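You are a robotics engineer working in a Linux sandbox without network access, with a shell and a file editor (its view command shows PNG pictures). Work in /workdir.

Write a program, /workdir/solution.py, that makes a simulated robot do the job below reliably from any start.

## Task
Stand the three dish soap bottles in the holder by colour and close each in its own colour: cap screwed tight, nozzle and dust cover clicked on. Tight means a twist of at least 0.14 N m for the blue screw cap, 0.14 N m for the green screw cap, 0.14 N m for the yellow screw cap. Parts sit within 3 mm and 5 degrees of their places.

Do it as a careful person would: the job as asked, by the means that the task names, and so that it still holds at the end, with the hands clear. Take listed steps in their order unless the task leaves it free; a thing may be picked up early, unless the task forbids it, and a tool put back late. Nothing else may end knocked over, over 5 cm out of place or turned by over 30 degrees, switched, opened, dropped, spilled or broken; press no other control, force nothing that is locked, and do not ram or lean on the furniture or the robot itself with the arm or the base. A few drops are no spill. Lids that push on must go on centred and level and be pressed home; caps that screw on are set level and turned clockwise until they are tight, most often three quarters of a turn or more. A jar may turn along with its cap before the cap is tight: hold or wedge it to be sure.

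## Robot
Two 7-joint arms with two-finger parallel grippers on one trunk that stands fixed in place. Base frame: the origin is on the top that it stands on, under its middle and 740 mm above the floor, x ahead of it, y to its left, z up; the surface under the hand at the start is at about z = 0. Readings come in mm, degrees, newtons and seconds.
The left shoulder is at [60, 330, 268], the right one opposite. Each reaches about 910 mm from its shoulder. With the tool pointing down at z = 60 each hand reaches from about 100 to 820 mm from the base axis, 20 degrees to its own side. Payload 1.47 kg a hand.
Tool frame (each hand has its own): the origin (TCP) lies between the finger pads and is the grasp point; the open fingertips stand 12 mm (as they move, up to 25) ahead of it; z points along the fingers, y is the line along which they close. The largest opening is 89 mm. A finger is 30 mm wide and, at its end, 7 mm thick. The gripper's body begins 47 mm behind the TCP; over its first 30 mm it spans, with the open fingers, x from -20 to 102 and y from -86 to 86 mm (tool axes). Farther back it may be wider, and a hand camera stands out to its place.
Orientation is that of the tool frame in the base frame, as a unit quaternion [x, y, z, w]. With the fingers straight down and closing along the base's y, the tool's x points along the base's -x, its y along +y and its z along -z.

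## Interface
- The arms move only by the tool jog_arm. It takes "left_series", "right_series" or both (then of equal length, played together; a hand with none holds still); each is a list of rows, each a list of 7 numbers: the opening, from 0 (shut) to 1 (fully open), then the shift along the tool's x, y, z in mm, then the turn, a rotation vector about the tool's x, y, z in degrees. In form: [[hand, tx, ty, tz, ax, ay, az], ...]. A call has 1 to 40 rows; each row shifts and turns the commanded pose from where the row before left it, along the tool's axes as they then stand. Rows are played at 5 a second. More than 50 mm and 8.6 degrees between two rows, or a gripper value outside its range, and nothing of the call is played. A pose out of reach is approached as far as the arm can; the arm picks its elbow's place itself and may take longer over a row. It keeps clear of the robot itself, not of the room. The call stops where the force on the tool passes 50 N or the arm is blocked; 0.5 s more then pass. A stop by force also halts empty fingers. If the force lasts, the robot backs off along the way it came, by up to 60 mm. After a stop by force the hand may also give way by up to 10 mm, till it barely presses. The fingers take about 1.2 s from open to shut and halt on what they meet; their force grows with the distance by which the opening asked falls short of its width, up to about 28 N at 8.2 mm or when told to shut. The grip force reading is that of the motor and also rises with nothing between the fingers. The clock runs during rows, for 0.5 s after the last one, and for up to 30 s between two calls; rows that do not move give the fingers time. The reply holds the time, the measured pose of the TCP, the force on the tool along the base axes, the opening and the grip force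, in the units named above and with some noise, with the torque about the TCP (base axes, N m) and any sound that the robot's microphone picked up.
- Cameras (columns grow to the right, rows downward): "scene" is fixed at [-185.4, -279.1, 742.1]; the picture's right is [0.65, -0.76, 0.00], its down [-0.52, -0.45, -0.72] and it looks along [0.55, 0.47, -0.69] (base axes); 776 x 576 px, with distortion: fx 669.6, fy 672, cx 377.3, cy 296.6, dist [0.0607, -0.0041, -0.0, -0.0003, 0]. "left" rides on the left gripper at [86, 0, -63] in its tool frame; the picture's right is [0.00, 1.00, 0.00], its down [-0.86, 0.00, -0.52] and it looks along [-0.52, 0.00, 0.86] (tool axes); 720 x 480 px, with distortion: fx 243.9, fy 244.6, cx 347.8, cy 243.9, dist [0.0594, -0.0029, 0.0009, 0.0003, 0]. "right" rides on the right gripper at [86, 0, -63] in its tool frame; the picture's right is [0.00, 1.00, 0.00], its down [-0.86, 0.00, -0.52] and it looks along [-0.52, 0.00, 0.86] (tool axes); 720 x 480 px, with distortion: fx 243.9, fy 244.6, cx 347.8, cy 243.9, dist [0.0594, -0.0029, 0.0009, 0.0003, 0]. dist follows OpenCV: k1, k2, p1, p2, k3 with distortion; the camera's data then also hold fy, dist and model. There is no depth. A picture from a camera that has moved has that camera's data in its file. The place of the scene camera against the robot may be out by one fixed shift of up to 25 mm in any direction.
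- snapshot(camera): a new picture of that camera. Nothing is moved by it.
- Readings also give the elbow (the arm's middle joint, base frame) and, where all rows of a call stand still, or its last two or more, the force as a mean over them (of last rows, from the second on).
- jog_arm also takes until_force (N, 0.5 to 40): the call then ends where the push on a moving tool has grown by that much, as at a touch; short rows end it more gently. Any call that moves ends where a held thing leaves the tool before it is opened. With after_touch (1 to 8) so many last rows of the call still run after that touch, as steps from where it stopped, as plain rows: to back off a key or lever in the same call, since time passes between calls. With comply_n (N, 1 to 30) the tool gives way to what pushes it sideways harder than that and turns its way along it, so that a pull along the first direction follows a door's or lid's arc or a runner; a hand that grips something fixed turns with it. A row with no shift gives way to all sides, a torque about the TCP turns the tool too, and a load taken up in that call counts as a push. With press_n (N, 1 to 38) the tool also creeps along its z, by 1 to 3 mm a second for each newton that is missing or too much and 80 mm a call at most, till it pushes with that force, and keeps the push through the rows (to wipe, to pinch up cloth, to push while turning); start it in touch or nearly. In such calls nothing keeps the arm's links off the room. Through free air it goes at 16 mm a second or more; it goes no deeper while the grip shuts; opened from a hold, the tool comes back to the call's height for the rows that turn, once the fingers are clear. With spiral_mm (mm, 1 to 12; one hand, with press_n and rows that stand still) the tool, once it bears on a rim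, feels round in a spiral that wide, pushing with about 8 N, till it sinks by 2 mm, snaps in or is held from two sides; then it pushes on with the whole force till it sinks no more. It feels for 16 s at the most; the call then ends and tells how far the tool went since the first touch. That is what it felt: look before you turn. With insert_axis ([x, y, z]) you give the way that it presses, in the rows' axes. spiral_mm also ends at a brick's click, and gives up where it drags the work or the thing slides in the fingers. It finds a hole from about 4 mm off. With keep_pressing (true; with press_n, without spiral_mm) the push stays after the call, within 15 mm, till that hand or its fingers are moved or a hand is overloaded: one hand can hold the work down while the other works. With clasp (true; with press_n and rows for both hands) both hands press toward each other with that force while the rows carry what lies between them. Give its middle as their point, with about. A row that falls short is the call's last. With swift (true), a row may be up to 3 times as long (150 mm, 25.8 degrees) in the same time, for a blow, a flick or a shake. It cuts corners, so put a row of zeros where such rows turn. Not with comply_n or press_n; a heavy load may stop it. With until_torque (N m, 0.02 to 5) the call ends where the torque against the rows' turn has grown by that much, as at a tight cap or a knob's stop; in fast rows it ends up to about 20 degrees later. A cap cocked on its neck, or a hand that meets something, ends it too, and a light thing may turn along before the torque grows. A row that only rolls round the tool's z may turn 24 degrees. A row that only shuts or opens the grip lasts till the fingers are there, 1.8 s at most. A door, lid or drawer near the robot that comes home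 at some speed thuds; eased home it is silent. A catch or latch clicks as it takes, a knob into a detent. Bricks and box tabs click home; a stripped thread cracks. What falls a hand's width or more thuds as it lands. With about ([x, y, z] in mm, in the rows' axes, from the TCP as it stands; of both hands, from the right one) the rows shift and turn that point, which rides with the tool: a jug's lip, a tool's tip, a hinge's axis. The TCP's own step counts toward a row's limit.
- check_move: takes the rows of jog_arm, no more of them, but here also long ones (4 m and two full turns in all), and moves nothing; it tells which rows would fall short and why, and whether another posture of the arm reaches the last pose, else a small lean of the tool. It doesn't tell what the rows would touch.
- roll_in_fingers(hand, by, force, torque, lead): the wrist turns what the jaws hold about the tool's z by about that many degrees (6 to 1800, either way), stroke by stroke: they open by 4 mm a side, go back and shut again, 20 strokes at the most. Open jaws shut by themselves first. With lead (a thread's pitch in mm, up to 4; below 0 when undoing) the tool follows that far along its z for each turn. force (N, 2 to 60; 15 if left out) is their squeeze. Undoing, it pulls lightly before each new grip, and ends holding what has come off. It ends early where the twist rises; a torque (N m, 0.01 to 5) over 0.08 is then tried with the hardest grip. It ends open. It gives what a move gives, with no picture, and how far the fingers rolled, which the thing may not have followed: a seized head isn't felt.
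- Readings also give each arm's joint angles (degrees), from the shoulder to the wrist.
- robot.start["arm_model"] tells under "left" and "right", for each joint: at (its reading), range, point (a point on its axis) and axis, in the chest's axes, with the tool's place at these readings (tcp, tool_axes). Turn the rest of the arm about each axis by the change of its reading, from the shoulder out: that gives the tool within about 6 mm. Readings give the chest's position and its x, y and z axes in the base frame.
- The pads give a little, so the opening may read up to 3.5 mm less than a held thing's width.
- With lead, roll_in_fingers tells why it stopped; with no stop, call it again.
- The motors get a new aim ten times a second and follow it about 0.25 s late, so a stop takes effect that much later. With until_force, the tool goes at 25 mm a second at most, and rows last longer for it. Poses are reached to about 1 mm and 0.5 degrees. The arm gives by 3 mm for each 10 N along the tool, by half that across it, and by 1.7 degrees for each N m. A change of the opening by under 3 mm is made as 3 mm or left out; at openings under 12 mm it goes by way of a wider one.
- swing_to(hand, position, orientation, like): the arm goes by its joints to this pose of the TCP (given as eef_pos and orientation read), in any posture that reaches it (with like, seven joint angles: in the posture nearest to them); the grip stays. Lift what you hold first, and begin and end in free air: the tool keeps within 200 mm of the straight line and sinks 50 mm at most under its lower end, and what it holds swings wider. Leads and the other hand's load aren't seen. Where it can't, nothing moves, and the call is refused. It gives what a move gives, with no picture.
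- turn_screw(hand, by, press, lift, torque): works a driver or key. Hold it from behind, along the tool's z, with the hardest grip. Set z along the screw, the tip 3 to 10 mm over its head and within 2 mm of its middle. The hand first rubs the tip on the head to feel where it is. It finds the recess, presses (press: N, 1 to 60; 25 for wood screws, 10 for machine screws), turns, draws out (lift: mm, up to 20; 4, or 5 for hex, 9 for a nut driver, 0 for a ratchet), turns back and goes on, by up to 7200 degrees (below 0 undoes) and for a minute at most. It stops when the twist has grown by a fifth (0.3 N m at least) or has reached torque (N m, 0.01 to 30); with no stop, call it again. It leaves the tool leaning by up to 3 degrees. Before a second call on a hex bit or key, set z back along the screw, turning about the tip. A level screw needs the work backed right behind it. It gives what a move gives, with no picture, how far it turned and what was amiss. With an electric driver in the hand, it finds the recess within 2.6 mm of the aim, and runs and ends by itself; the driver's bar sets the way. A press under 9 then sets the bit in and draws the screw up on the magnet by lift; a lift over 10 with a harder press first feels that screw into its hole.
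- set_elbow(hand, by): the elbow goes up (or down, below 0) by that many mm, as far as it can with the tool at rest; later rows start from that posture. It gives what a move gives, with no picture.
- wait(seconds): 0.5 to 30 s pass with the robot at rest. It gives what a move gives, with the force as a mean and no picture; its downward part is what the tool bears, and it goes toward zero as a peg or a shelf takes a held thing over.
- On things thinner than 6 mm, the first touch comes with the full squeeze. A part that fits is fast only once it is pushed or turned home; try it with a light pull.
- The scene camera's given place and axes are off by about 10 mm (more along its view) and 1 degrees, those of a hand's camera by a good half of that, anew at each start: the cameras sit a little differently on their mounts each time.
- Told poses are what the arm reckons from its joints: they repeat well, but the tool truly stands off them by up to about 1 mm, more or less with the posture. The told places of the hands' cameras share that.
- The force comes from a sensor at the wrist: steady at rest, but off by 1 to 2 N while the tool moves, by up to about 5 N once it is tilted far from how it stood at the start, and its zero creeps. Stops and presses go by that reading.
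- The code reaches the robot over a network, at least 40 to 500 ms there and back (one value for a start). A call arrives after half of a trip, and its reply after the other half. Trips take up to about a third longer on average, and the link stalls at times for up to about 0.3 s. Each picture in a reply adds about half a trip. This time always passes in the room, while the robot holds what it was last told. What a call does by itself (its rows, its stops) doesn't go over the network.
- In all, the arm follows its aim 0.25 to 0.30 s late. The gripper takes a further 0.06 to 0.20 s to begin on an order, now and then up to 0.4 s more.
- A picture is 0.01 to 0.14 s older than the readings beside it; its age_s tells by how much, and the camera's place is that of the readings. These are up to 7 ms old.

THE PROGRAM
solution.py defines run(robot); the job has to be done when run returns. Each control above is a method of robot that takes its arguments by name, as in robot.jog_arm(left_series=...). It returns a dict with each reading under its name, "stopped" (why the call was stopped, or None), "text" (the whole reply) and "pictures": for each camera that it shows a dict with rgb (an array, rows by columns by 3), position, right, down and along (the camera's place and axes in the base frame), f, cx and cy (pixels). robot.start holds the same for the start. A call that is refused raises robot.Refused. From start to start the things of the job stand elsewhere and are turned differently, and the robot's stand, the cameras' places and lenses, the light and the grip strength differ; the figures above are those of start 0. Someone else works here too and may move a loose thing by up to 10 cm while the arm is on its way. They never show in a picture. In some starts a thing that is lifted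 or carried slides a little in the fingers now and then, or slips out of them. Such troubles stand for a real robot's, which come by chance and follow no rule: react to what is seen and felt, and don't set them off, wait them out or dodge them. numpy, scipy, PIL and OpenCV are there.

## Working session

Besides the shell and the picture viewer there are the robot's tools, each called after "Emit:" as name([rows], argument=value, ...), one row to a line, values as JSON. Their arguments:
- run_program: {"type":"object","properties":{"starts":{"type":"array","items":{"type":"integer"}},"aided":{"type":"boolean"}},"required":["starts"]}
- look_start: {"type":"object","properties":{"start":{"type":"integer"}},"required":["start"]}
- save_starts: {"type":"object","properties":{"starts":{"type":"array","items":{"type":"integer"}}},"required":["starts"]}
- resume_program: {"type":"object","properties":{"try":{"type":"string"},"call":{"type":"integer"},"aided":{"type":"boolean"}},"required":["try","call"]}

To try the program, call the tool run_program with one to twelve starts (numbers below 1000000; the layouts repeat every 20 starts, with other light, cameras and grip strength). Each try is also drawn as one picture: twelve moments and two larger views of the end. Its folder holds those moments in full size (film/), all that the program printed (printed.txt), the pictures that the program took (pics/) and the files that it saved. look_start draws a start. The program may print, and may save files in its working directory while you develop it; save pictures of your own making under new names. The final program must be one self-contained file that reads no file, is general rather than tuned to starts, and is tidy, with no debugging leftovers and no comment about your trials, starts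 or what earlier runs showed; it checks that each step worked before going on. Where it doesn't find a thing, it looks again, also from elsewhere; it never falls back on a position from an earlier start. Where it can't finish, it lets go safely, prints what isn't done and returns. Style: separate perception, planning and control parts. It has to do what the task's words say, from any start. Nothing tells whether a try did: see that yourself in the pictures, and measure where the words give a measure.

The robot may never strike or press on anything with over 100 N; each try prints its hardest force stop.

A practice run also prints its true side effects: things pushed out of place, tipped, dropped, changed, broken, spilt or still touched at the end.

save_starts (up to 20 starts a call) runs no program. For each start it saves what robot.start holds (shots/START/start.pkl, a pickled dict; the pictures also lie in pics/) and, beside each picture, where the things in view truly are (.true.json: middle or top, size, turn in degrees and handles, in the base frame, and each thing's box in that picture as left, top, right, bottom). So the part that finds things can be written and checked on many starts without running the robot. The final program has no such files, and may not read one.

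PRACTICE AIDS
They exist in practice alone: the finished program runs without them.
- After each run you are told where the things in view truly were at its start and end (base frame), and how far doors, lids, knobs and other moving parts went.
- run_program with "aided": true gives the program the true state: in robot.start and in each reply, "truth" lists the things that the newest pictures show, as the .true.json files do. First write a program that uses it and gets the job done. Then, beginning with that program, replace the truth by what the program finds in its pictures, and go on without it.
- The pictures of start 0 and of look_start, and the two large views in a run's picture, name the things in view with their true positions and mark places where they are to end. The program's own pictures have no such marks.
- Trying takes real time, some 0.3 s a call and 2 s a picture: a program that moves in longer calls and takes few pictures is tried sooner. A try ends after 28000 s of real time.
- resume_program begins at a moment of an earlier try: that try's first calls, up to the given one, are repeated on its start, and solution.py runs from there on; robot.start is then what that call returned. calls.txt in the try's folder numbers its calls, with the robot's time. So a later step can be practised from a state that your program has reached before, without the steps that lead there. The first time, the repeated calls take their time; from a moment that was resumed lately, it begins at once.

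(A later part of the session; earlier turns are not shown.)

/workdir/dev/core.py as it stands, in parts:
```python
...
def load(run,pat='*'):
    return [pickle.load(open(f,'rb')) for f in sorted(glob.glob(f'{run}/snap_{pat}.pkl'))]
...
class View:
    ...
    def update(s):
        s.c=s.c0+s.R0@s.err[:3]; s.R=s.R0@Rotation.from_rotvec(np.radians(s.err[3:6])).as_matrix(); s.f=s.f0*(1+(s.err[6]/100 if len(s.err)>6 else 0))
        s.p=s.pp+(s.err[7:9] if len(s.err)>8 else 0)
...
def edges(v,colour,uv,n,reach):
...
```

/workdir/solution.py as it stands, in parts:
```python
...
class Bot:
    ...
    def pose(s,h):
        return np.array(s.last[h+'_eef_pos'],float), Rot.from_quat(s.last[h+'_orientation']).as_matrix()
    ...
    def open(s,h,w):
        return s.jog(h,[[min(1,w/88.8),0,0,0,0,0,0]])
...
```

```bash
cd /workdir; mkdir -p src; cat > src/a_head.py <<'E'
"""Stand three dish soap bottles in their holder and close each with cap, nozzle and dust cover.

Lengths are in mm, angles in degrees, and places in the robot's base frame.
"""
from functools import cached_property

import cv2
import numpy as np
from scipy.optimize import least_squares
from scipy.spatial.transform import Rotation


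# ---------------------------------------------------------------------------------------------
# Shapes of the things and of the hand
# ---------------------------------------------------------------------------------------------

def turn(axis, degrees):
    return Rotation.from_euler(axis, degrees, degrees=True).as_matrix()


def wrap(degrees, period=360.0):
    return (degrees + period / 2) % period - period / 2


def block(xs, ys, zs):
    return np.array([[x, y, z] for x in xs for y in ys for z in zs], float)


def rings(*profile, stretch=1.0, squareness=2.0):
    """Corners of a convex body made of level rings, each given as (radius, height)."""
    angles = np.linspace(0, 2 * np.pi, 32, endpoint=False)
    unit = np.stack([np.cos(angles), np.sin(angles)], 1)
    unit = np.sign(unit) * np.abs(unit) ** (2 / squareness) * [stretch, 1]
    return np.concatenate([np.c_[r * unit, np.full(len(unit), z)] for r, z in profile])


COLOURS = ("blue", "green", "yellow")
SIDES = {"left": 1, "right": -1}

# The coloured part of each thing as convex pieces, with the origin under its middle.
SHAPES = {
    "holder": [block((-30, 30), (-125, 125), (1.3, 40)), block((-30, 30), (-140, 140), (1.3, 8))],
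    "bottle": [rings((16.3, 3), (17.0, 6), (17.0, 100), stretch=1.59, squareness=4.5)],
    "cap": [rings((15.2, 0.6), (15.2, 18)), rings((11, 10), (11, 21.5)),
            rings((5.1, 10), (5.1, 35.5))],
    "nozzle": [rings((8.3, 0.6), (8.3, 17))],
    "cover": [rings((12.2, 0.2), (12.2, 24.4))],
}
FULL_OPENING = 88.8


def tip_reach(opening):
    """How far the fingertips stand ahead of the TCP; the fingers swing on 55 mm links."""
    return np.sqrt(55.0 ** 2 - (opening / 2 - 9.0) ** 2) - 30.3


def hand_blocks(opening):
    """The hand as boxes (x, y and z ranges) in the tool frame."""
    tip, half = tip_reach(opening), opening / 2
    blocks = [((-22, 22), (-56, 56), (-150, -47))]
    for s in (-1, 1):
        blocks += [((-15, 15), (s * half, s * (half + 8)), (tip - 62, tip)),
                   ((-15, 15), (s * half, s * (half + 14)), (tip - 62, tip - 20)),
                   ((-18, 18), (s * half, s * (half + 26)), (-80, tip - 45)),
                   ((-18, 18), (s * half, s * (half + 42)), (-110, -47))]
    return blocks
E
cat > src/b_perception.py <<'E'


# ---------------------------------------------------------------------------------------------
# Perception
# ---------------------------------------------------------------------------------------------

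HUES = {"wood": (8, 36), "yellow": (38, 66), "green": (95, 160), "blue": (188, 245)}
TINTS = {"wood": (1, 0, -1), "yellow": (0.4, 0.6, -1), "green": (-0.6, 1, -0.4), "blue": (-1, 0, 1)}


class Thing:
    def __init__(self, kind, colour, position, yaw=0.0):
        self.kind, self.colour = kind, colour
        self.position = np.array(position, float)
        self.axes = turn("z", yaw)

    @property
    def yaw(self):
        return np.degrees(np.arctan2(self.axes[1, 0], self.axes[0, 0]))

    def place(self, points):
        return np.asarray(points, float) @ self.axes.T + self.position

    def pieces(self):
        return [self.place(piece) for piece in SHAPES[self.kind]]


class Camera:
    """A hand camera: its told place on the tool, and the error of that place once measured."""

    def __init__(self, picture, tool_position, tool_axes):
        position, axes = told_pose(picture)
        self.offset = tool_axes.T @ (position - tool_position)
        self.axes = tool_axes.T @ axes
        self.correct(np.zeros(6))

    def correct(self, error):
        self.error = np.array(error, float)
        self.twist = Rotation.from_rotvec(error[3:], degrees=True).as_matrix()


def told_pose(picture):
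    u, _, vt = np.linalg.svd(np.stack([picture[k] for k in ("right", "down", "along")], 1))
    return np.array(picture["position"], float), u @ vt


def sample(image, pixels, mode=cv2.INTER_LINEAR):
    pixels = np.asarray(pixels, np.float32)
    return cv2.remap(image, pixels[..., 0], pixels[..., 1], mode)


class View:
    """One picture of a hand camera, with the geometry to measure in it."""

    def __init__(self, picture, camera, opening):
        self.rgb, self.camera, self.opening = picture["rgb"], camera, opening
        self.told_position, self.told_axes = told_pose(picture)
        self.tool_axes = self.told_axes @ camera.axes.T
        self.tool_position = self.told_position - self.tool_axes @ camera.offset
        self.focal = np.array([picture["f"], picture.get("fy", picture["f"])])
        self.centre = np.array([picture["cx"], picture["cy"]])
        self.lens = np.array(picture.get("dist", np.zeros(5)), float)
        self.size = np.array(self.rgb.shape[1::-1])
        self._tints, self._masks = {}, {}

    @property
    def position(self):
        return self.told_position + self.told_axes @ self.camera.error[:3]

    @property
    def axes(self):
        return self.told_axes @ self.camera.twist

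    def pinhole(self, points):
        local = (np.asarray(points, float) - self.position) @ self.axes
        return local[..., :2] / np.maximum(local[..., 2:], 1.0)

    def distort(self, flat):
        x, y = flat[..., 0], flat[..., 1]
        k1, k2, p1, p2, k3 = self.lens
        r2 = np.minimum(x * x + y * y, 9.0)
        gain = 1 + r2 * (k1 + r2 * (k2 + r2 * k3))
        return np.stack([x * gain + 2 * p1 * x * y + p2 * (r2 + 2 * x * x),
                         y * gain + 2 * p2 * x * y + p1 * (r2 + 2 * y * y)], -1)

    def project(self, points):
        return self.distort(self.pinhole(points)) * self.focal + self.centre

    def on_level(self, pixels, height):
        """Where the rays through these pixels meet a level plane."""
        wanted = (np.asarray(pixels, float) - self.centre) / self.focal
        flat = wanted.copy()
        for _ in range(12):
            flat += 0.8 * (wanted - self.distort(flat))
        rays = np.concatenate([flat, np.ones_like(flat[..., :1])], -1) @ self.axes.T
        return self.position + rays * (height - self.position[2]) / np.minimum(rays[..., 2:], -1e-3)

    def shows(self, points, border=4):
        """Which points lie in the picture and not behind the hand."""
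        pixels = self.project(points)
        clear = ((pixels > border) & (pixels < self.size - 1 - border)).all(-1)
        eye = (self.position - self.tool_position) @ self.tool_axes
        rays = (points - self.position) @ self.tool_axes + 1e-9
        for ranges in hand_blocks(self.opening):
            low, high = (np.array(ranges, float).T - eye)[:, None] / rays.reshape(-1, 3)
            enter, leave = np.minimum(low, high).max(1), np.maximum(low, high).min(1)
            clear &= ((enter > leave) | (enter > 1) | (leave < 0)).reshape(clear.shape)
        return clear

    @cached_property
    def balanced(self):
        """The picture with its commonest grey, that of the table, scaled to one."""
        image = cv2.GaussianBlur(self.rgb.astype(np.float32), (0, 0), 0.7)
        spots = image[:self.size[1] * 2 // 3:4, ::4].reshape(-1, 3)
        high, low = spots.max(1), spots.min(1)
        grey = spots[(high - low < 0.3 * high) & (high > 30)]
        return image / np.median(grey if len(grey) else spots + 1, 0)

    @cached_property
    def hsv(self):
        return cv2.split(cv2.cvtColor(self.balanced, cv2.COLOR_RGB2HSV))

    def tint(self, colour):
        if colour not in self._tints:
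            self._tints[colour] = self.balanced @ np.array(TINTS[colour], np.float32)
        return self._tints[colour]

    def mask(self, colour):
        if colour not in self._masks:
            hue, saturation, value = self.hsv
            low, high = HUES[colour]
            self._masks[colour] = ((hue > low) & (hue < high) & (saturation > 0.35)
                                   & (saturation * value > 0.1)).astype(np.uint8)
        return self._masks[colour]


def outline(view, thing):
    """Points on a thing's silhouette (in its own frame), their pixels and outward normals."""
    pieces = thing.pieces()
    flats = [(view.pinhole(piece) * view.focal).astype(np.float32) for piece in pieces]
    hulls = [cv2.convexHull(flat, returnPoints=False)[:, 0] for flat in flats]
    points, tangents = [], []
    for k, (corners, flat, hull) in enumerate(zip(SHAPES[thing.kind], flats, hulls)):
        following = np.roll(hull, -1)
        run = np.r_[0, np.cumsum(np.linalg.norm(flat[following] - flat[hull], axis=1))]
        count = int(np.clip(run[-1] / 2, 24, 300))
        at = (np.arange(count) + 0.5) * run[-1] / count
        edge = np.clip(np.searchsorted(run, at) - 1, 0, len(hull) - 1)
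        share = ((at - run[edge]) / np.maximum(run[edge + 1] - run[edge], 1e-9))[:, None]
        a, b = hull[edge], following[edge]
        spots = flat[a] + (flat[b] - flat[a]) * share
        outside = np.ones(count, bool)
        for m in set(range(len(pieces))) - {k}:
            polygon = flats[m][hulls[m]]
            normals = right_normals(np.roll(polygon, -1, 0) - polygon)
            beyond = (spots @ normals.T - (polygon * normals).sum(1)).max(1)
            outside &= beyond > (-0.01 if k < m else 0.3)
        points.append((corners[a] + (corners[b] - corners[a]) * share)[outside])
        tangents.append((corners[b] - corners[a])[outside])
    points, tangents = np.concatenate(points), np.concatenate(tangents)
    pixels = view.project(thing.place(points))
    return points, pixels, right_normals(view.project(thing.place(points + tangents / 1e3)) - pixels)


def right_normals(steps):
    lengths = np.maximum(np.linalg.norm(steps, axis=1, keepdims=True), 1e-12)
    return steps[:, ::-1] * [1, -1] / lengths


def colour_edges(view, colour, pixels, normals, reach):
    """How far along each normal the colour ends, and whether it does so within reach."""
    steps = np.arange(-reach - 3.5, reach + 3.6, 0.5)
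    lines = pixels[:, None] + normals[:, None] * steps[:, None]
    tint = sample(view.tint(colour), lines)
    mask = sample(view.mask(colour), lines, cv2.INTER_NEAREST)
    drop = tint[:, :-4] + tint[:, 1:-3] - tint[:, 3:-1] - tint[:, 4:]
    before, here, after = drop[:, 3:-5], drop[:, 4:-4], drop[:, 5:-3]
    valid = ((mask[:, :-12] | mask[:, 2:-10]) > mask[:, 12:]) & (here >= np.maximum(before, after))
    steps = steps[6:-6]
    best = np.arange(len(pixels)), np.argmax(here * valid * (1 - np.abs(steps) / (2 * reach + 4)), 1)
    before, here, after = before[best], here[best], after[best]
    shift = steps[best[1]] + 0.25 * (before - after) / np.minimum(before - 2 * here + after, -1e-6)
    return shift, valid[best] & (here > 0.08)


def fit_outline(views, thing, guess, spread, apply, reaches):
    """Adjusts the values that apply() sets until the thing's outline lies on its colour edges."""
    values = guess = np.array(guess, float)
    for reach in reaches:
        apply(values)
        targets = []
        for view in views:
            points, pixels, normals = outline(view, thing)
            shift, found = colour_edges(view, thing.colour, pixels, normals, reach)
            found &= view.shows(thing.place(points))
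            targets.append((view, points[found], normals[found],
                            ((pixels * normals).sum(1) + shift)[found]))

        def misfit(trial):
            apply(trial)
            gaps = [(view.project(thing.place(points)) * normals).sum(1) - edge
                    for view, points, normals, edge in targets]
            return np.concatenate(gaps + [(trial - guess) / spread])

        values = least_squares(misfit, values, loss="cauchy", f_scale=max(0.4, reach / 4),
                               x_scale="jac", max_nfev=8).x
    apply(values)


def agreement(view, thing, tolerance=1.2):
    """The share of the thing's outline that is in sight, and of that the share on a colour edge."""
    points, pixels, normals = outline(view, thing)
    in_sight = view.shows(thing.place(points))
    shift, found = colour_edges(view, thing.colour, pixels, normals, 2)
    matches = found & in_sight & (np.abs(shift) < tolerance)
    return in_sight.mean(), matches.sum() / max(in_sight.sum(), 1)


def find_holder(view):
    """A rough pose of the holder, from matching its top face in a picture seen from above."""
    cell = 2.5
    xs, ys = np.arange(100, 700, cell), np.arange(-400, 400, cell)
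    wood = view.tint("wood") * view.mask("wood")
    u, v = np.meshgrid(*[np.arange(-60, 61) * cell] * 2, indexing="ij")
    best = (0.0, None)
    for height in (20, 40, 60):
        top = sample(wood, view.project(block(xs, ys, [height]).reshape(len(xs), len(ys), 3)))
        for yaw in range(-90, 90, 3):
            cos, sin = np.cos(np.radians(yaw)), np.sin(np.radians(yaw))
            across, along = np.abs(u * cos + v * sin), np.abs(v * cos - u * sin)
            face = (across < 30) & (along < 125)
            pockets = (across < 20) & (along < 120) & (np.abs(wrap(along, 84.0)) < 30)
            pattern = (face - 0.75 * pockets).astype(np.float32)
            scores = cv2.matchTemplate(top, pattern, cv2.TM_CCOEFF_NORMED)
            scores *= cv2.boxFilter(top, -1, (21, 21))[60:-60, 60:-60] > 0.05
            _, score, _, (j, i) = cv2.minMaxLoc(scores)
            if score > best[0]:
                best = (score, Thing("holder", "wood", (xs[i + 60], ys[j + 60], 0), yaw))
    return best[1] if best[0] > 0.5 else None


def calibrate(camera, views, holder):
    """Finds the camera's true place on the tool together with the holder's pose."""
    def apply(values):
        holder.position[:2], holder.axes = values[:2], turn("z", values[2])
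        camera.correct(values[3:])

    guess = np.r_[holder.position[:2], holder.yaw, camera.error]
    fit_outline(views, holder, guess, [30, 30, 10, 8, 8, 15, 1, 1, 1], apply, (18, 12, 8, 4, 2, 2))
    return min(agreement(view, holder)[1] for view in views)
E
cat > src/d_arm.py <<'E'


# ---------------------------------------------------------------------------------------------
# Control
# ---------------------------------------------------------------------------------------------

def pointing_down(yaw):
    """Tool axes with the fingers down; at yaw 0 the camera is on the robot's side of the hand."""
    return turn("z", yaw) @ np.diag([-1.0, 1.0, -1.0])


class Arm:
    """One arm. Rows are steps from the commanded pose, so that pose (the aim) is tracked here."""

    def __init__(self, robot, side):
        self.robot, self.side, self.sign = robot, side, SIDES[side]
        self.readings = robot.start
        self.shoulder = np.array(robot.start["arm_model"][side]["point"][0][:2])
        self.grip = min(1.0, self.opening / FULL_OPENING)
        self.aim, self.aim_axes = self.position, self.axes
        self.camera = Camera(robot.start["pictures"][side], self.position, self.axes)

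    def reading(self, name):
        return self.readings[f"{self.side}_{name}"]

    @property
    def position(self):
        return np.array(self.reading("eef_pos"), float)

    @property
    def axes(self):
        return Rotation.from_quat(self.reading("orientation")).as_matrix()

    @property
    def opening(self):
        return self.reading("gripper_width")

    @property
    def yaw(self):
        return np.degrees(np.arctan2(-self.aim_axes[0, 1], self.aim_axes[1, 1]))

    def bearing(self, position):
        dx, dy = np.asarray(position[:2]) - self.shoulder
        return np.degrees(np.arctan2(dy, dx))

    def roll_at(self, position, yaw):
        """The angle that the last joint will have at that pose."""
        swing = self.bearing(position) - self.bearing(self.aim)
        return wrap(self.reading("joint angles")[6] + self.sign * (yaw - self.yaw - swing))

    def rows_to(self, position, yaw, step):
        """Rows along a straight line, turning the way that keeps the last joint in its range."""
        start, axes = self.aim, self.aim_axes
        roll = self.roll_at(position, yaw) - self.reading("joint angles")[6]
        angle = self.bearing(position) - self.bearing(start) + self.sign * roll
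        angle = wrap(yaw - self.yaw) + 360 * round((angle - wrap(yaw - self.yaw)) / 360)
        lean = Rotation.from_matrix(pointing_down(self.yaw).T @ axes).as_rotvec()
        count = int(max(np.linalg.norm(position - start) / step,
                        (abs(angle) + np.degrees(np.linalg.norm(lean))) / 8.3)) + 1
        rows = []
        for share in np.arange(1, count + 1) / count:
            following = (pointing_down(self.yaw + share * angle)
                         @ Rotation.from_rotvec((1 - share) * lean).as_matrix())
            twist = Rotation.from_matrix(axes.T @ following).as_rotvec(degrees=True)
            rows.append([self.grip, *(axes.T @ (position - start) / count), *twist])
            axes = following
        return [[float(value) for value in row] for row in rows]

    def rest_rows(self, count):
        return [[self.grip, 0, 0, 0, 0, 0, 0]] * count

    def jog(self, rows, **options):
        for first in range(0, len(rows), 40):
            self.readings = self.robot.jog_arm(**{f"{self.side}_series": rows[first:first + 40]},
                                               **options)
            if self.readings["stopped"]:
                break
        return self.readings

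    def move(self, position, yaw=None, step=45.0):
        """Goes straight to a pose in free air and tells whether it got there."""
        position, yaw = np.array(position, float), self.yaw if yaw is None else yaw
        reply = self.jog(self.rows_to(position, yaw, step) + self.rest_rows(2))
        self.aim, self.aim_axes = position, pointing_down(yaw)
        arrived = not reply["stopped"] and np.linalg.norm(self.position - position) < 4
        if not arrived:
            self.aim, self.aim_axes = self.position, self.axes
        return arrived

    def look(self):
        picture = self.robot.snapshot(camera=self.side)["pictures"][self.side]
        return View(picture, self.camera, self.opening)
E
cat > dev/debug.py <<'E'


# ------------------------------- development harness -------------------------------
import pickle, time, traceback, builtins
_run = run
_LOG = open("log.txt", "w")
def log(*a):
    builtins.print(*a, file=_LOG); _LOG.flush()
np.set_printoptions(precision=1, suppress=True, linewidth=220)
class _Spy:
    def __init__(s, robot):
        s._r = robot; s.start = robot.start; s.Refused = robot.Refused; s.n = 0; s.last = robot.start; s.truth = {}
        pickle.dump(dict(robot.start), open("start.pkl", "wb"))
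    def __getattr__(s, name):
        def f(**k):
            r = getattr(s._r, name)(**k); s.n += 1
            if r.get("truth"): s.truth = {t["name"]: t for t in r["truth"]}
            if name == "snapshot":
                c = k["camera"]; pic = dict(r["pictures"][c]); pic.pop("rgb")
                pickle.dump({"pic": pic, "state": {a: b for a, b in s.last.items() if a not in ("pictures", "truth")}, "truth": r.get("truth")}, open(f"snap_{s.n:03d}_{c}.pkl", "wb"))
                log(s.n, "snap", c); return r
            h = k.get("hand") or ("left" if "left_series" in k else "right")
            extra = [l.split("; the commanded pose")[0][:300] for l in r["text"].split("\n") if not l.startswith(("left_", "right_", "chest", "t:", "left joints", "right joints"))]
            if name == "check_move":
                log(s.n, "check", h[0], extra); return r
            s.last = r
            R = Rotation.from_quat(r[h + "_orientation"]).as_matrix()
            log(s.n, name[:4], h[0], r["t"], {a: b for a, b in k.items() if "series" not in a and a not in ("hand", "like", "orientation")} or "", r[h + "_eef_pos"], "yaw%.1f" % np.degrees(np.arctan2(-R[0, 1], R[1, 1])), "F", r[h + "_force"], "Tz", r[h + "_torque"][2], "w", r[h + "_gripper_width"], r[h + "_finger_force"], "q", [round(a) for a in r[h + "_joint angles"]], extra or "")
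            return r
        return f
SPY = None
def run(robot):
    global SPY
    SPY = _Spy(robot); t0 = time.time()
    try: _run(SPY)
    except Exception:
        log(traceback.format_exc()); raise
    finally: log("real time", round(time.time() - t0), "cpu", round(time.process_time()))
E
cat > dev/survey_job.py <<'E'
def run(robot):
    arms={s:Arm(robot,s) for s in SIDES}
    for a in arms.values():
        a.move(np.r_[a.aim[:2],380]); a.move([340,a.sign*600,380],a.sign*180)
    for a in arms.values():
        s=a.sign; V=[]
        for p,y in [((380,s*230,330),180),((230,s*110,330),180),((300,s*90,330),0)]:
            a.move(p,y); V.append(a.look())
        h=find_holder(V[-1]); log('holder',h and (h.position,h.yaw))
        if h is None: continue
        for z,y in [(220,0),(160,s*100),(160,s*200),(110,s*100)]:
            a.move(np.r_[h.position[:2],z],y); V.append(a.look())
        q=calibrate(a.camera,V[2:6],h); log('calib',q,h.position,h.yaw,a.camera.error)
        a.move(np.r_[a.aim[:2],330]); a.move([340,s*600,380],s*180)
E
cat > dev/util.py <<'E'
import pickle, glob, os, cv2, numpy as np, re, json
def ns(*files):
    g={}
    for f in files: exec(compile(open(f).read(),f,'exec'),g)
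    return g
def snaps(run,cam='*'):
    out=[]
    for f in sorted(glob.glob(f'{run}/snap_*_{cam}.pkl')):
        s=pickle.load(open(f,'rb')); n,c=re.search(r'snap_(\d+)_(\w+)\.pkl',f).groups(); s['n']=int(n); s['cam']=c; out.append(s)
    pics={c:sorted(p for p in glob.glob(f'{run}/pics/*_{c}.png') if not os.path.basename(p).startswith('000')) for c in ('left','right','scene')}
    for c in pics:
        for s,p in zip([s for s in out if s['cam']==c],sorted(pics[c],key=lambda p:int(os.path.basename(p).split('_')[0]))): s['file']=p
    return out
def rgb(s):
    p=dict(s['pic']); p['rgb']=cv2.imread(s['file'])[...,::-1].copy(); return p
E
export OMP_NUM_THREADS=1 OPENBLAS_NUM_THREADS=1; cat src/a_head.py src/b_perception.py src/d_arm.py dev/survey_job.py dev/debug.py > solution.py
python3 - <<'E'
import sys,time; sys.path.insert(0,'dev')
from util import *
g=ns('src/a_head.py','src/b_perception.py','src/d_arm.py'); globals().update(g)
for s in range(20):
    d=pickle.load(open(f'shots/{s}/start.pkl','rb')); o=[]
    for h in SIDES:
        cam=Camera(d['pictures'][h],np.array(d[h+'_eef_pos']),Rotation.from_quat(d[h+'_orientation']).as_matrix())
        t=time.time(); H=find_holder(View(d['pictures'][h],cam,88.8)); o.append(H and (H.position[:2].tolist(),round(H.yaw)))
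    print(s,o,round(time.time()-t,1))
E
```

```text
0 [None, ([387.5, 40.0], 0)] 0.4
1 [([335.0, 0.0], 0), ([337.5, -5.0], 0)] 0.4
2 [None, None] 0.5
3 [([345.0, 5.0], 0), ([337.5, 2.5], 0)] 0.5
4 [([392.5, 47.5], 0), ([395.0, 52.5], 0)] 0.3
5 [([340.0, -2.5], 0), ([332.5, -2.5], 0)] 0.4
6 [([390.0, 65.0], 0), ([387.5, 52.5], 0)] 0.4
7 [([342.5, -2.5], 0), ([340.0, -7.5], 0)] 0.4
8 [([335.0, 0.0], 0), ([332.5, -5.0], 0)] 0.4
9 [None, ([387.5, 52.5], 0)] 0.4
10 [None, ([335.0, 45.0], 0)] 0.4
11 [([347.5, -10.0], 0), ([342.5, -2.5], 0)] 0.6
12 [([337.5, -10.0], 0), ([340.0, 5.0], 0)] 0.4
13 [([335.0, 5.0], 0), ([330.0, -12.5], 0)] 0.5
14 [([340.0, -7.5], 0), ([335.0, -10.0], 0)] 0.4
15 [([340.0, -5.0], 0), ([335.0, -10.0], 0)] 0.5
16 [([347.5, 2.5], 0), ([340.0, -12.5], 0)] 0.5
17 [([337.5, 7.5], 0), ([340.0, 0.0], 0)] 0.3
18 [([342.5, -2.5], 0), ([335.0, 0.0], 0)] 0.3
19 [([330.0, 5.0], 0), ([342.5, 2.5], 0)] 0.4
```

```bash
cd /workdir && ls . src dev runs && cat src/a_head.py src/b_perception.py src/d_arm.py
```

```text
.:
dev
pics
runs
shots
solution.py
src
start0
tmp
tools_mont.py

dev:
ba.py
cam.py
core.py
debug.py
lib0.py
lib1.py
survey_job.py
t1.py
t2.py
util.py

runs:
002_start0
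003_start0
004_start4
005_start0
006_start0
007_start0
008_start0
009_start0
010_start0
011_start0

src:
a_head.py
b_perception.py
d_arm.py
"""Stand three dish soap bottles in their holder and close each with cap, nozzle and dust cover.

Lengths are in mm, angles in degrees, and places in the robot's base frame.
"""
from functools import cached_property

import cv2
import numpy as np
from scipy.optimize import least_squares
from scipy.spatial.transform import Rotation


# ---------------------------------------------------------------------------------------------
# Shapes of the things and of the hand
# ---------------------------------------------------------------------------------------------

def turn(axis, degrees):
    return Rotation.from_euler(axis, degrees, degrees=True).as_matrix()


def wrap(degrees, period=360.0):
    return (degrees + period / 2) % period - period / 2


def block(xs, ys, zs):
    return np.array([[x, y, z] for x in xs for y in ys for z in zs], float)


def rings(*profile, stretch=1.0, squareness=2.0):
    """Corners of a convex body made of level rings, each given as (radius, height)."""
    angles = np.linspace(0, 2 * np.pi, 32, endpoint=False)
    unit = np.stack([np.cos(angles), np.sin(angles)], 1)
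    unit = np.sign(unit) * np.abs(unit) ** (2 / squareness) * [stretch, 1]
    return np.concatenate([np.c_[r * unit, np.full(len(unit), z)] for r, z in profile])


COLOURS = ("blue", "green", "yellow")
SIDES = {"left": 1, "right": -1}

# The coloured part of each thing as convex pieces, with the origin under its middle.
SHAPES = {
    "holder": [block((-30, 30), (-125, 125), (1.3, 40)), block((-30, 30), (-140, 140), (1.3, 8))],
    "bottle": [rings((16.3, 3), (17.0, 6), (17.0, 100), stretch=1.59, squareness=4.5)],
    "cap": [rings((15.2, 0.6), (15.2, 18)), rings((11, 10), (11, 21.5)),
            rings((5.1, 10), (5.1, 35.5))],
    "nozzle": [rings((8.3, 0.6), (8.3, 17))],
    "cover": [rings((12.2, 0.2), (12.2, 24.4))],
}
FULL_OPENING = 88.8


def tip_reach(opening):
    """How far the fingertips stand ahead of the TCP; the fingers swing on 55 mm links."""
    return np.sqrt(55.0 ** 2 - (opening / 2 - 9.0) ** 2) - 30.3


def hand_blocks(opening):
    """The hand as boxes (x, y and z ranges) in the tool frame."""
    tip, half = tip_reach(opening), opening / 2
    blocks = [((-22, 22), (-56, 56), (-150, -47))]
    for s in (-1, 1):
        blocks += [((-15, 15), (s * half, s * (half + 8)), (tip - 62, tip)),
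                   ((-15, 15), (s * half, s * (half + 14)), (tip - 62, tip - 20)),
                   ((-18, 18), (s * half, s * (half + 26)), (-80, tip - 45)),
                   ((-18, 18), (s * half, s * (half + 42)), (-110, -47))]
    return blocks


# ---------------------------------------------------------------------------------------------
# Perception
# ---------------------------------------------------------------------------------------------

HUES = {"wood": (8, 36), "yellow": (38, 66), "green": (95, 160), "blue": (188, 245)}
TINTS = {"wood": (1, 0, -1), "yellow": (0.4, 0.6, -1), "green": (-0.6, 1, -0.4), "blue": (-1, 0, 1)}


class Thing:
    def __init__(self, kind, colour, position, yaw=0.0):
        self.kind, self.colour = kind, colour
        self.position = np.array(position, float)
        self.axes = turn("z", yaw)

    @property
    def yaw(self):
        return np.degrees(np.arctan2(self.axes[1, 0], self.axes[0, 0]))

    def place(self, points):
        return np.asarray(points, float) @ self.axes.T + self.position

    def pieces(self):
        return [self.place(piece) for piece in SHAPES[self.kind]]


class Camera:
    """A hand camera: its told place on the tool, and the error of that place once measured."""

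    def __init__(self, picture, tool_position, tool_axes):
        position, axes = told_pose(picture)
        self.offset = tool_axes.T @ (position - tool_position)
        self.axes = tool_axes.T @ axes
        self.correct(np.zeros(6))

    def correct(self, error):
        self.error = np.array(error, float)
        self.twist = Rotation.from_rotvec(error[3:], degrees=True).as_matrix()


def told_pose(picture):
    u, _, vt = np.linalg.svd(np.stack([picture[k] for k in ("right", "down", "along")], 1))
    return np.array(picture["position"], float), u @ vt


def sample(image, pixels, mode=cv2.INTER_LINEAR):
    pixels = np.asarray(pixels, np.float32)
    return cv2.remap(image, pixels[..., 0], pixels[..., 1], mode)


class View:
    """One picture of a hand camera, with the geometry to measure in it."""

    def __init__(self, picture, camera, opening):
        self.rgb, self.camera, self.opening = picture["rgb"], camera, opening
        self.told_position, self.told_axes = told_pose(picture)
        self.tool_axes = self.told_axes @ camera.axes.T
        self.tool_position = self.told_position - self.tool_axes @ camera.offset
        self.focal = np.array([picture["f"], picture.get("fy", picture["f"])])
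        self.centre = np.array([picture["cx"], picture["cy"]])
        self.lens = np.array(picture.get("dist", np.zeros(5)), float)
        self.size = np.array(self.rgb.shape[1::-1])
        self._tints, self._masks = {}, {}

    @property
    def position(self):
        return self.told_position + self.told_axes @ self.camera.error[:3]

    @property
    def axes(self):
        return self.told_axes @ self.camera.twist

    def pinhole(self, points):
        local = (np.asarray(points, float) - self.position) @ self.axes
        return local[..., :2] / np.maximum(local[..., 2:], 1.0)

    def distort(self, flat):
        x, y = flat[..., 0], flat[..., 1]
        k1, k2, p1, p2, k3 = self.lens
        r2 = np.minimum(x * x + y * y, 9.0)
        gain = 1 + r2 * (k1 + r2 * (k2 + r2 * k3))
        return np.stack([x * gain + 2 * p1 * x * y + p2 * (r2 + 2 * x * x),
                         y * gain + 2 * p2 * x * y + p1 * (r2 + 2 * y * y)], -1)

    def project(self, points):
        return self.distort(self.pinhole(points)) * self.focal + self.centre

    def on_level(self, pixels, height):
        """Where the rays through these pixels meet a level plane."""
        wanted = (np.asarray(pixels, float) - self.centre) / self.focal
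        flat = wanted.copy()
        for _ in range(12):
            flat += 0.8 * (wanted - self.distort(flat))
        rays = np.concatenate([flat, np.ones_like(flat[..., :1])], -1) @ self.axes.T
        return self.position + rays * (height - self.position[2]) / np.minimum(rays[..., 2:], -1e-3)

    def shows(self, points, border=4):
        """Which points lie in the picture and not behind the hand."""
        pixels = self.project(points)
        clear = ((pixels > border) & (pixels < self.size - 1 - border)).all(-1)
        eye = (self.position - self.tool_position) @ self.tool_axes
        rays = (points - self.position) @ self.tool_axes + 1e-9
        for ranges in hand_blocks(self.opening):
            low, high = (np.array(ranges, float).T - eye)[:, None] / rays.reshape(-1, 3)
            enter, leave = np.minimum(low, high).max(1), np.maximum(low, high).min(1)
            clear &= ((enter > leave) | (enter > 1) | (leave < 0)).reshape(clear.shape)
        return clear

    @cached_property
    def balanced(self):
        """The picture with its commonest grey, that of the table, scaled to one."""
        image = cv2.GaussianBlur(self.rgb.astype(np.float32), (0, 0), 0.7)
        spots = image[:self.size[1] * 2 // 3:4, ::4].reshape(-1, 3)
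        high, low = spots.max(1), spots.min(1)
        grey = spots[(high - low < 0.3 * high) & (high > 30)]
        return image / np.median(grey if len(grey) else spots + 1, 0)

    @cached_property
    def hsv(self):
        return cv2.split(cv2.cvtColor(self.balanced, cv2.COLOR_RGB2HSV))

    def tint(self, colour):
        if colour not in self._tints:
            self._tints[colour] = self.balanced @ np.array(TINTS[colour], np.float32)
        return self._tints[colour]

    def mask(self, colour):
        if colour not in self._masks:
            hue, saturation, value = self.hsv
            low, high = HUES[colour]
            self._masks[colour] = ((hue > low) & (hue < high) & (saturation > 0.35)
                                   & (saturation * value > 0.1)).astype(np.uint8)
        return self._masks[colour]


def outline(view, thing):
    """Points on a thing's silhouette (in its own frame), their pixels and outward normals."""
    pieces = thing.pieces()
    flats = [(view.pinhole(piece) * view.focal).astype(np.float32) for piece in pieces]
    hulls = [cv2.convexHull(flat, returnPoints=False)[:, 0] for flat in flats]
    points, tangents = [], []
    for k, (corners, flat, hull) in enumerate(zip(SHAPES[thing.kind], flats, hulls)):
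        following = np.roll(hull, -1)
        run = np.r_[0, np.cumsum(np.linalg.norm(flat[following] - flat[hull], axis=1))]
        count = int(np.clip(run[-1] / 2, 24, 300))
        at = (np.arange(count) + 0.5) * run[-1] / count
        edge = np.clip(np.searchsorted(run, at) - 1, 0, len(hull) - 1)
        share = ((at - run[edge]) / np.maximum(run[edge + 1] - run[edge], 1e-9))[:, None]
        a, b = hull[edge], following[edge]
        spots = flat[a] + (flat[b] - flat[a]) * share
        outside = np.ones(count, bool)
        for m in set(range(len(pieces))) - {k}:
            polygon = flats[m][hulls[m]]
            normals = right_normals(np.roll(polygon, -1, 0) - polygon)
            beyond = (spots @ normals.T - (polygon * normals).sum(1)).max(1)
            outside &= beyond > (-0.01 if k < m else 0.3)
        points.append((corners[a] + (corners[b] - corners[a]) * share)[outside])
        tangents.append((corners[b] - corners[a])[outside])
    points, tangents = np.concatenate(points), np.concatenate(tangents)
    pixels = view.project(thing.place(points))
    return points, pixels, right_normals(view.project(thing.place(points + tangents / 1e3)) - pixels)


def right_normals(steps):
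    lengths = np.maximum(np.linalg.norm(steps, axis=1, keepdims=True), 1e-12)
    return steps[:, ::-1] * [1, -1] / lengths


def colour_edges(view, colour, pixels, normals, reach):
    """How far along each normal the colour ends, and whether it does so within reach."""
    steps = np.arange(-reach - 3.5, reach + 3.6, 0.5)
    lines = pixels[:, None] + normals[:, None] * steps[:, None]
    tint = sample(view.tint(colour), lines)
    mask = sample(view.mask(colour), lines, cv2.INTER_NEAREST)
    drop = tint[:, :-4] + tint[:, 1:-3] - tint[:, 3:-1] - tint[:, 4:]
    before, here, after = drop[:, 3:-5], drop[:, 4:-4], drop[:, 5:-3]
    valid = ((mask[:, :-12] | mask[:, 2:-10]) > mask[:, 12:]) & (here >= np.maximum(before, after))
    steps = steps[6:-6]
    best = np.arange(len(pixels)), np.argmax(here * valid * (1 - np.abs(steps) / (2 * reach + 4)), 1)
    before, here, after = before[best], here[best], after[best]
    shift = steps[best[1]] + 0.25 * (before - after) / np.minimum(before - 2 * here + after, -1e-6)
    return shift, valid[best] & (here > 0.08)


def fit_outline(views, thing, guess, spread, apply, reaches):
    """Adjusts the values that apply() sets until the thing's outline lies on its colour edges."""
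    values = guess = np.array(guess, float)
    for reach in reaches:
        apply(values)
        targets = []
        for view in views:
            points, pixels, normals = outline(view, thing)
            shift, found = colour_edges(view, thing.colour, pixels, normals, reach)
            found &= view.shows(thing.place(points))
            targets.append((view, points[found], normals[found],
                            ((pixels * normals).sum(1) + shift)[found]))

        def misfit(trial):
            apply(trial)
            gaps = [(view.project(thing.place(points)) * normals).sum(1) - edge
                    for view, points, normals, edge in targets]
            return np.concatenate(gaps + [(trial - guess) / spread])

        values = least_squares(misfit, values, loss="cauchy", f_scale=max(0.4, reach / 4),
                               x_scale="jac", max_nfev=8).x
    apply(values)


def agreement(view, thing, tolerance=1.2):
    """The share of the thing's outline that is in sight, and of that the share on a colour edge."""
    points, pixels, normals = outline(view, thing)
    in_sight = view.shows(thing.place(points))
    shift, found = colour_edges(view, thing.colour, pixels, normals, 2)
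    matches = found & in_sight & (np.abs(shift) < tolerance)
    return in_sight.mean(), matches.sum() / max(in_sight.sum(), 1)


def find_holder(view):
    """A rough pose of the holder, from matching its top face in a picture seen from above."""
    cell = 2.5
    xs, ys = np.arange(100, 700, cell), np.arange(-400, 400, cell)
    wood = view.tint("wood") * view.mask("wood")
    u, v = np.meshgrid(*[np.arange(-60, 61) * cell] * 2, indexing="ij")
    best = (0.0, None)
    for height in (20, 40, 60):
        top = sample(wood, view.project(block(xs, ys, [height]).reshape(len(xs), len(ys), 3)))
        for yaw in range(-90, 90, 3):
            cos, sin = np.cos(np.radians(yaw)), np.sin(np.radians(yaw))
            across, along = np.abs(u * cos + v * sin), np.abs(v * cos - u * sin)
            face = (across < 30) & (along < 125)
            pockets = (across < 20) & (along < 120) & (np.abs(wrap(along, 84.0)) < 30)
            pattern = (face - 0.75 * pockets).astype(np.float32)
            scores = cv2.matchTemplate(top, pattern, cv2.TM_CCOEFF_NORMED)
            scores *= cv2.boxFilter(top, -1, (21, 21))[60:-60, 60:-60] > 0.05
            _, score, _, (j, i) = cv2.minMaxLoc(scores)
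            if score > best[0]:
                best = (score, Thing("holder", "wood", (xs[i + 60], ys[j + 60], 0), yaw))
    return best[1] if best[0] > 0.5 else None


def calibrate(camera, views, holder):
    """Finds the camera's true place on the tool together with the holder's pose."""
    def apply(values):
        holder.position[:2], holder.axes = values[:2], turn("z", values[2])
        camera.correct(values[3:])

    guess = np.r_[holder.position[:2], holder.yaw, camera.error]
    fit_outline(views, holder, guess, [30, 30, 10, 8, 8, 15, 1, 1, 1], apply, (18, 12, 8, 4, 2, 2))
    return min(agreement(view, holder)[1] for view in views)


# ---------------------------------------------------------------------------------------------
# Control
# ---------------------------------------------------------------------------------------------

def pointing_down(yaw):
    """Tool axes with the fingers down; at yaw 0 the camera is on the robot's side of the hand."""
    return turn("z", yaw) @ np.diag([-1.0, 1.0, -1.0])


class Arm:
    """One arm. Rows are steps from the commanded pose, so that pose (the aim) is tracked here."""

    def __init__(self, robot, side):
        self.robot, self.side, self.sign = robot, side, SIDES[side]
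        self.readings = robot.start
        self.shoulder = np.array(robot.start["arm_model"][side]["point"][0][:2])
        self.grip = min(1.0, self.opening / FULL_OPENING)
        self.aim, self.aim_axes = self.position, self.axes
        self.camera = Camera(robot.start["pictures"][side], self.position, self.axes)

    def reading(self, name):
        return self.readings[f"{self.side}_{name}"]

    @property
    def position(self):
        return np.array(self.reading("eef_pos"), float)

    @property
    def axes(self):
        return Rotation.from_quat(self.reading("orientation")).as_matrix()

    @property
    def opening(self):
        return self.reading("gripper_width")

    @property
    def yaw(self):
        return np.degrees(np.arctan2(-self.aim_axes[0, 1], self.aim_axes[1, 1]))

    def bearing(self, position):
        dx, dy = np.asarray(position[:2]) - self.shoulder
        return np.degrees(np.arctan2(dy, dx))

    def roll_at(self, position, yaw):
        """The angle that the last joint will have at that pose."""
        swing = self.bearing(position) - self.bearing(self.aim)
        return wrap(self.reading("joint angles")[6] + self.sign * (yaw - self.yaw - swing))

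    def rows_to(self, position, yaw, step):
        """Rows along a straight line, turning the way that keeps the last joint in its range."""
        start, axes = self.aim, self.aim_axes
        roll = self.roll_at(position, yaw) - self.reading("joint angles")[6]
        angle = self.bearing(position) - self.bearing(start) + self.sign * roll
        angle = wrap(yaw - self.yaw) + 360 * round((angle - wrap(yaw - self.yaw)) / 360)
        lean = Rotation.from_matrix(pointing_down(self.yaw).T @ axes).as_rotvec()
        count = int(max(np.linalg.norm(position - start) / step,
                        (abs(angle) + np.degrees(np.linalg.norm(lean))) / 8.3)) + 1
        rows = []
        for share in np.arange(1, count + 1) / count:
            following = (pointing_down(self.yaw + share * angle)
                         @ Rotation.from_rotvec((1 - share) * lean).as_matrix())
            twist = Rotation.from_matrix(axes.T @ following).as_rotvec(degrees=True)
            rows.append([self.grip, *(axes.T @ (position - start) / count), *twist])
            axes = following
        return [[float(value) for value in row] for row in rows]

    def rest_rows(self, count):
        return [[self.grip, 0, 0, 0, 0, 0, 0]] * count

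    def jog(self, rows, **options):
        for first in range(0, len(rows), 40):
            self.readings = self.robot.jog_arm(**{f"{self.side}_series": rows[first:first + 40]},
                                               **options)
            if self.readings["stopped"]:
                break
        return self.readings

    def move(self, position, yaw=None, step=45.0):
        """Goes straight to a pose in free air and tells whether it got there."""
        position, yaw = np.array(position, float), self.yaw if yaw is None else yaw
        reply = self.jog(self.rows_to(position, yaw, step) + self.rest_rows(2))
        self.aim, self.aim_axes = position, pointing_down(yaw)
        arrived = not reply["stopped"] and np.linalg.norm(self.position - position) < 4
        if not arrived:
            self.aim, self.aim_axes = self.position, self.axes
        return arrived

    def look(self):
        picture = self.robot.snapshot(camera=self.side)["pictures"][self.side]
        return View(picture, self.camera, self.opening)
```

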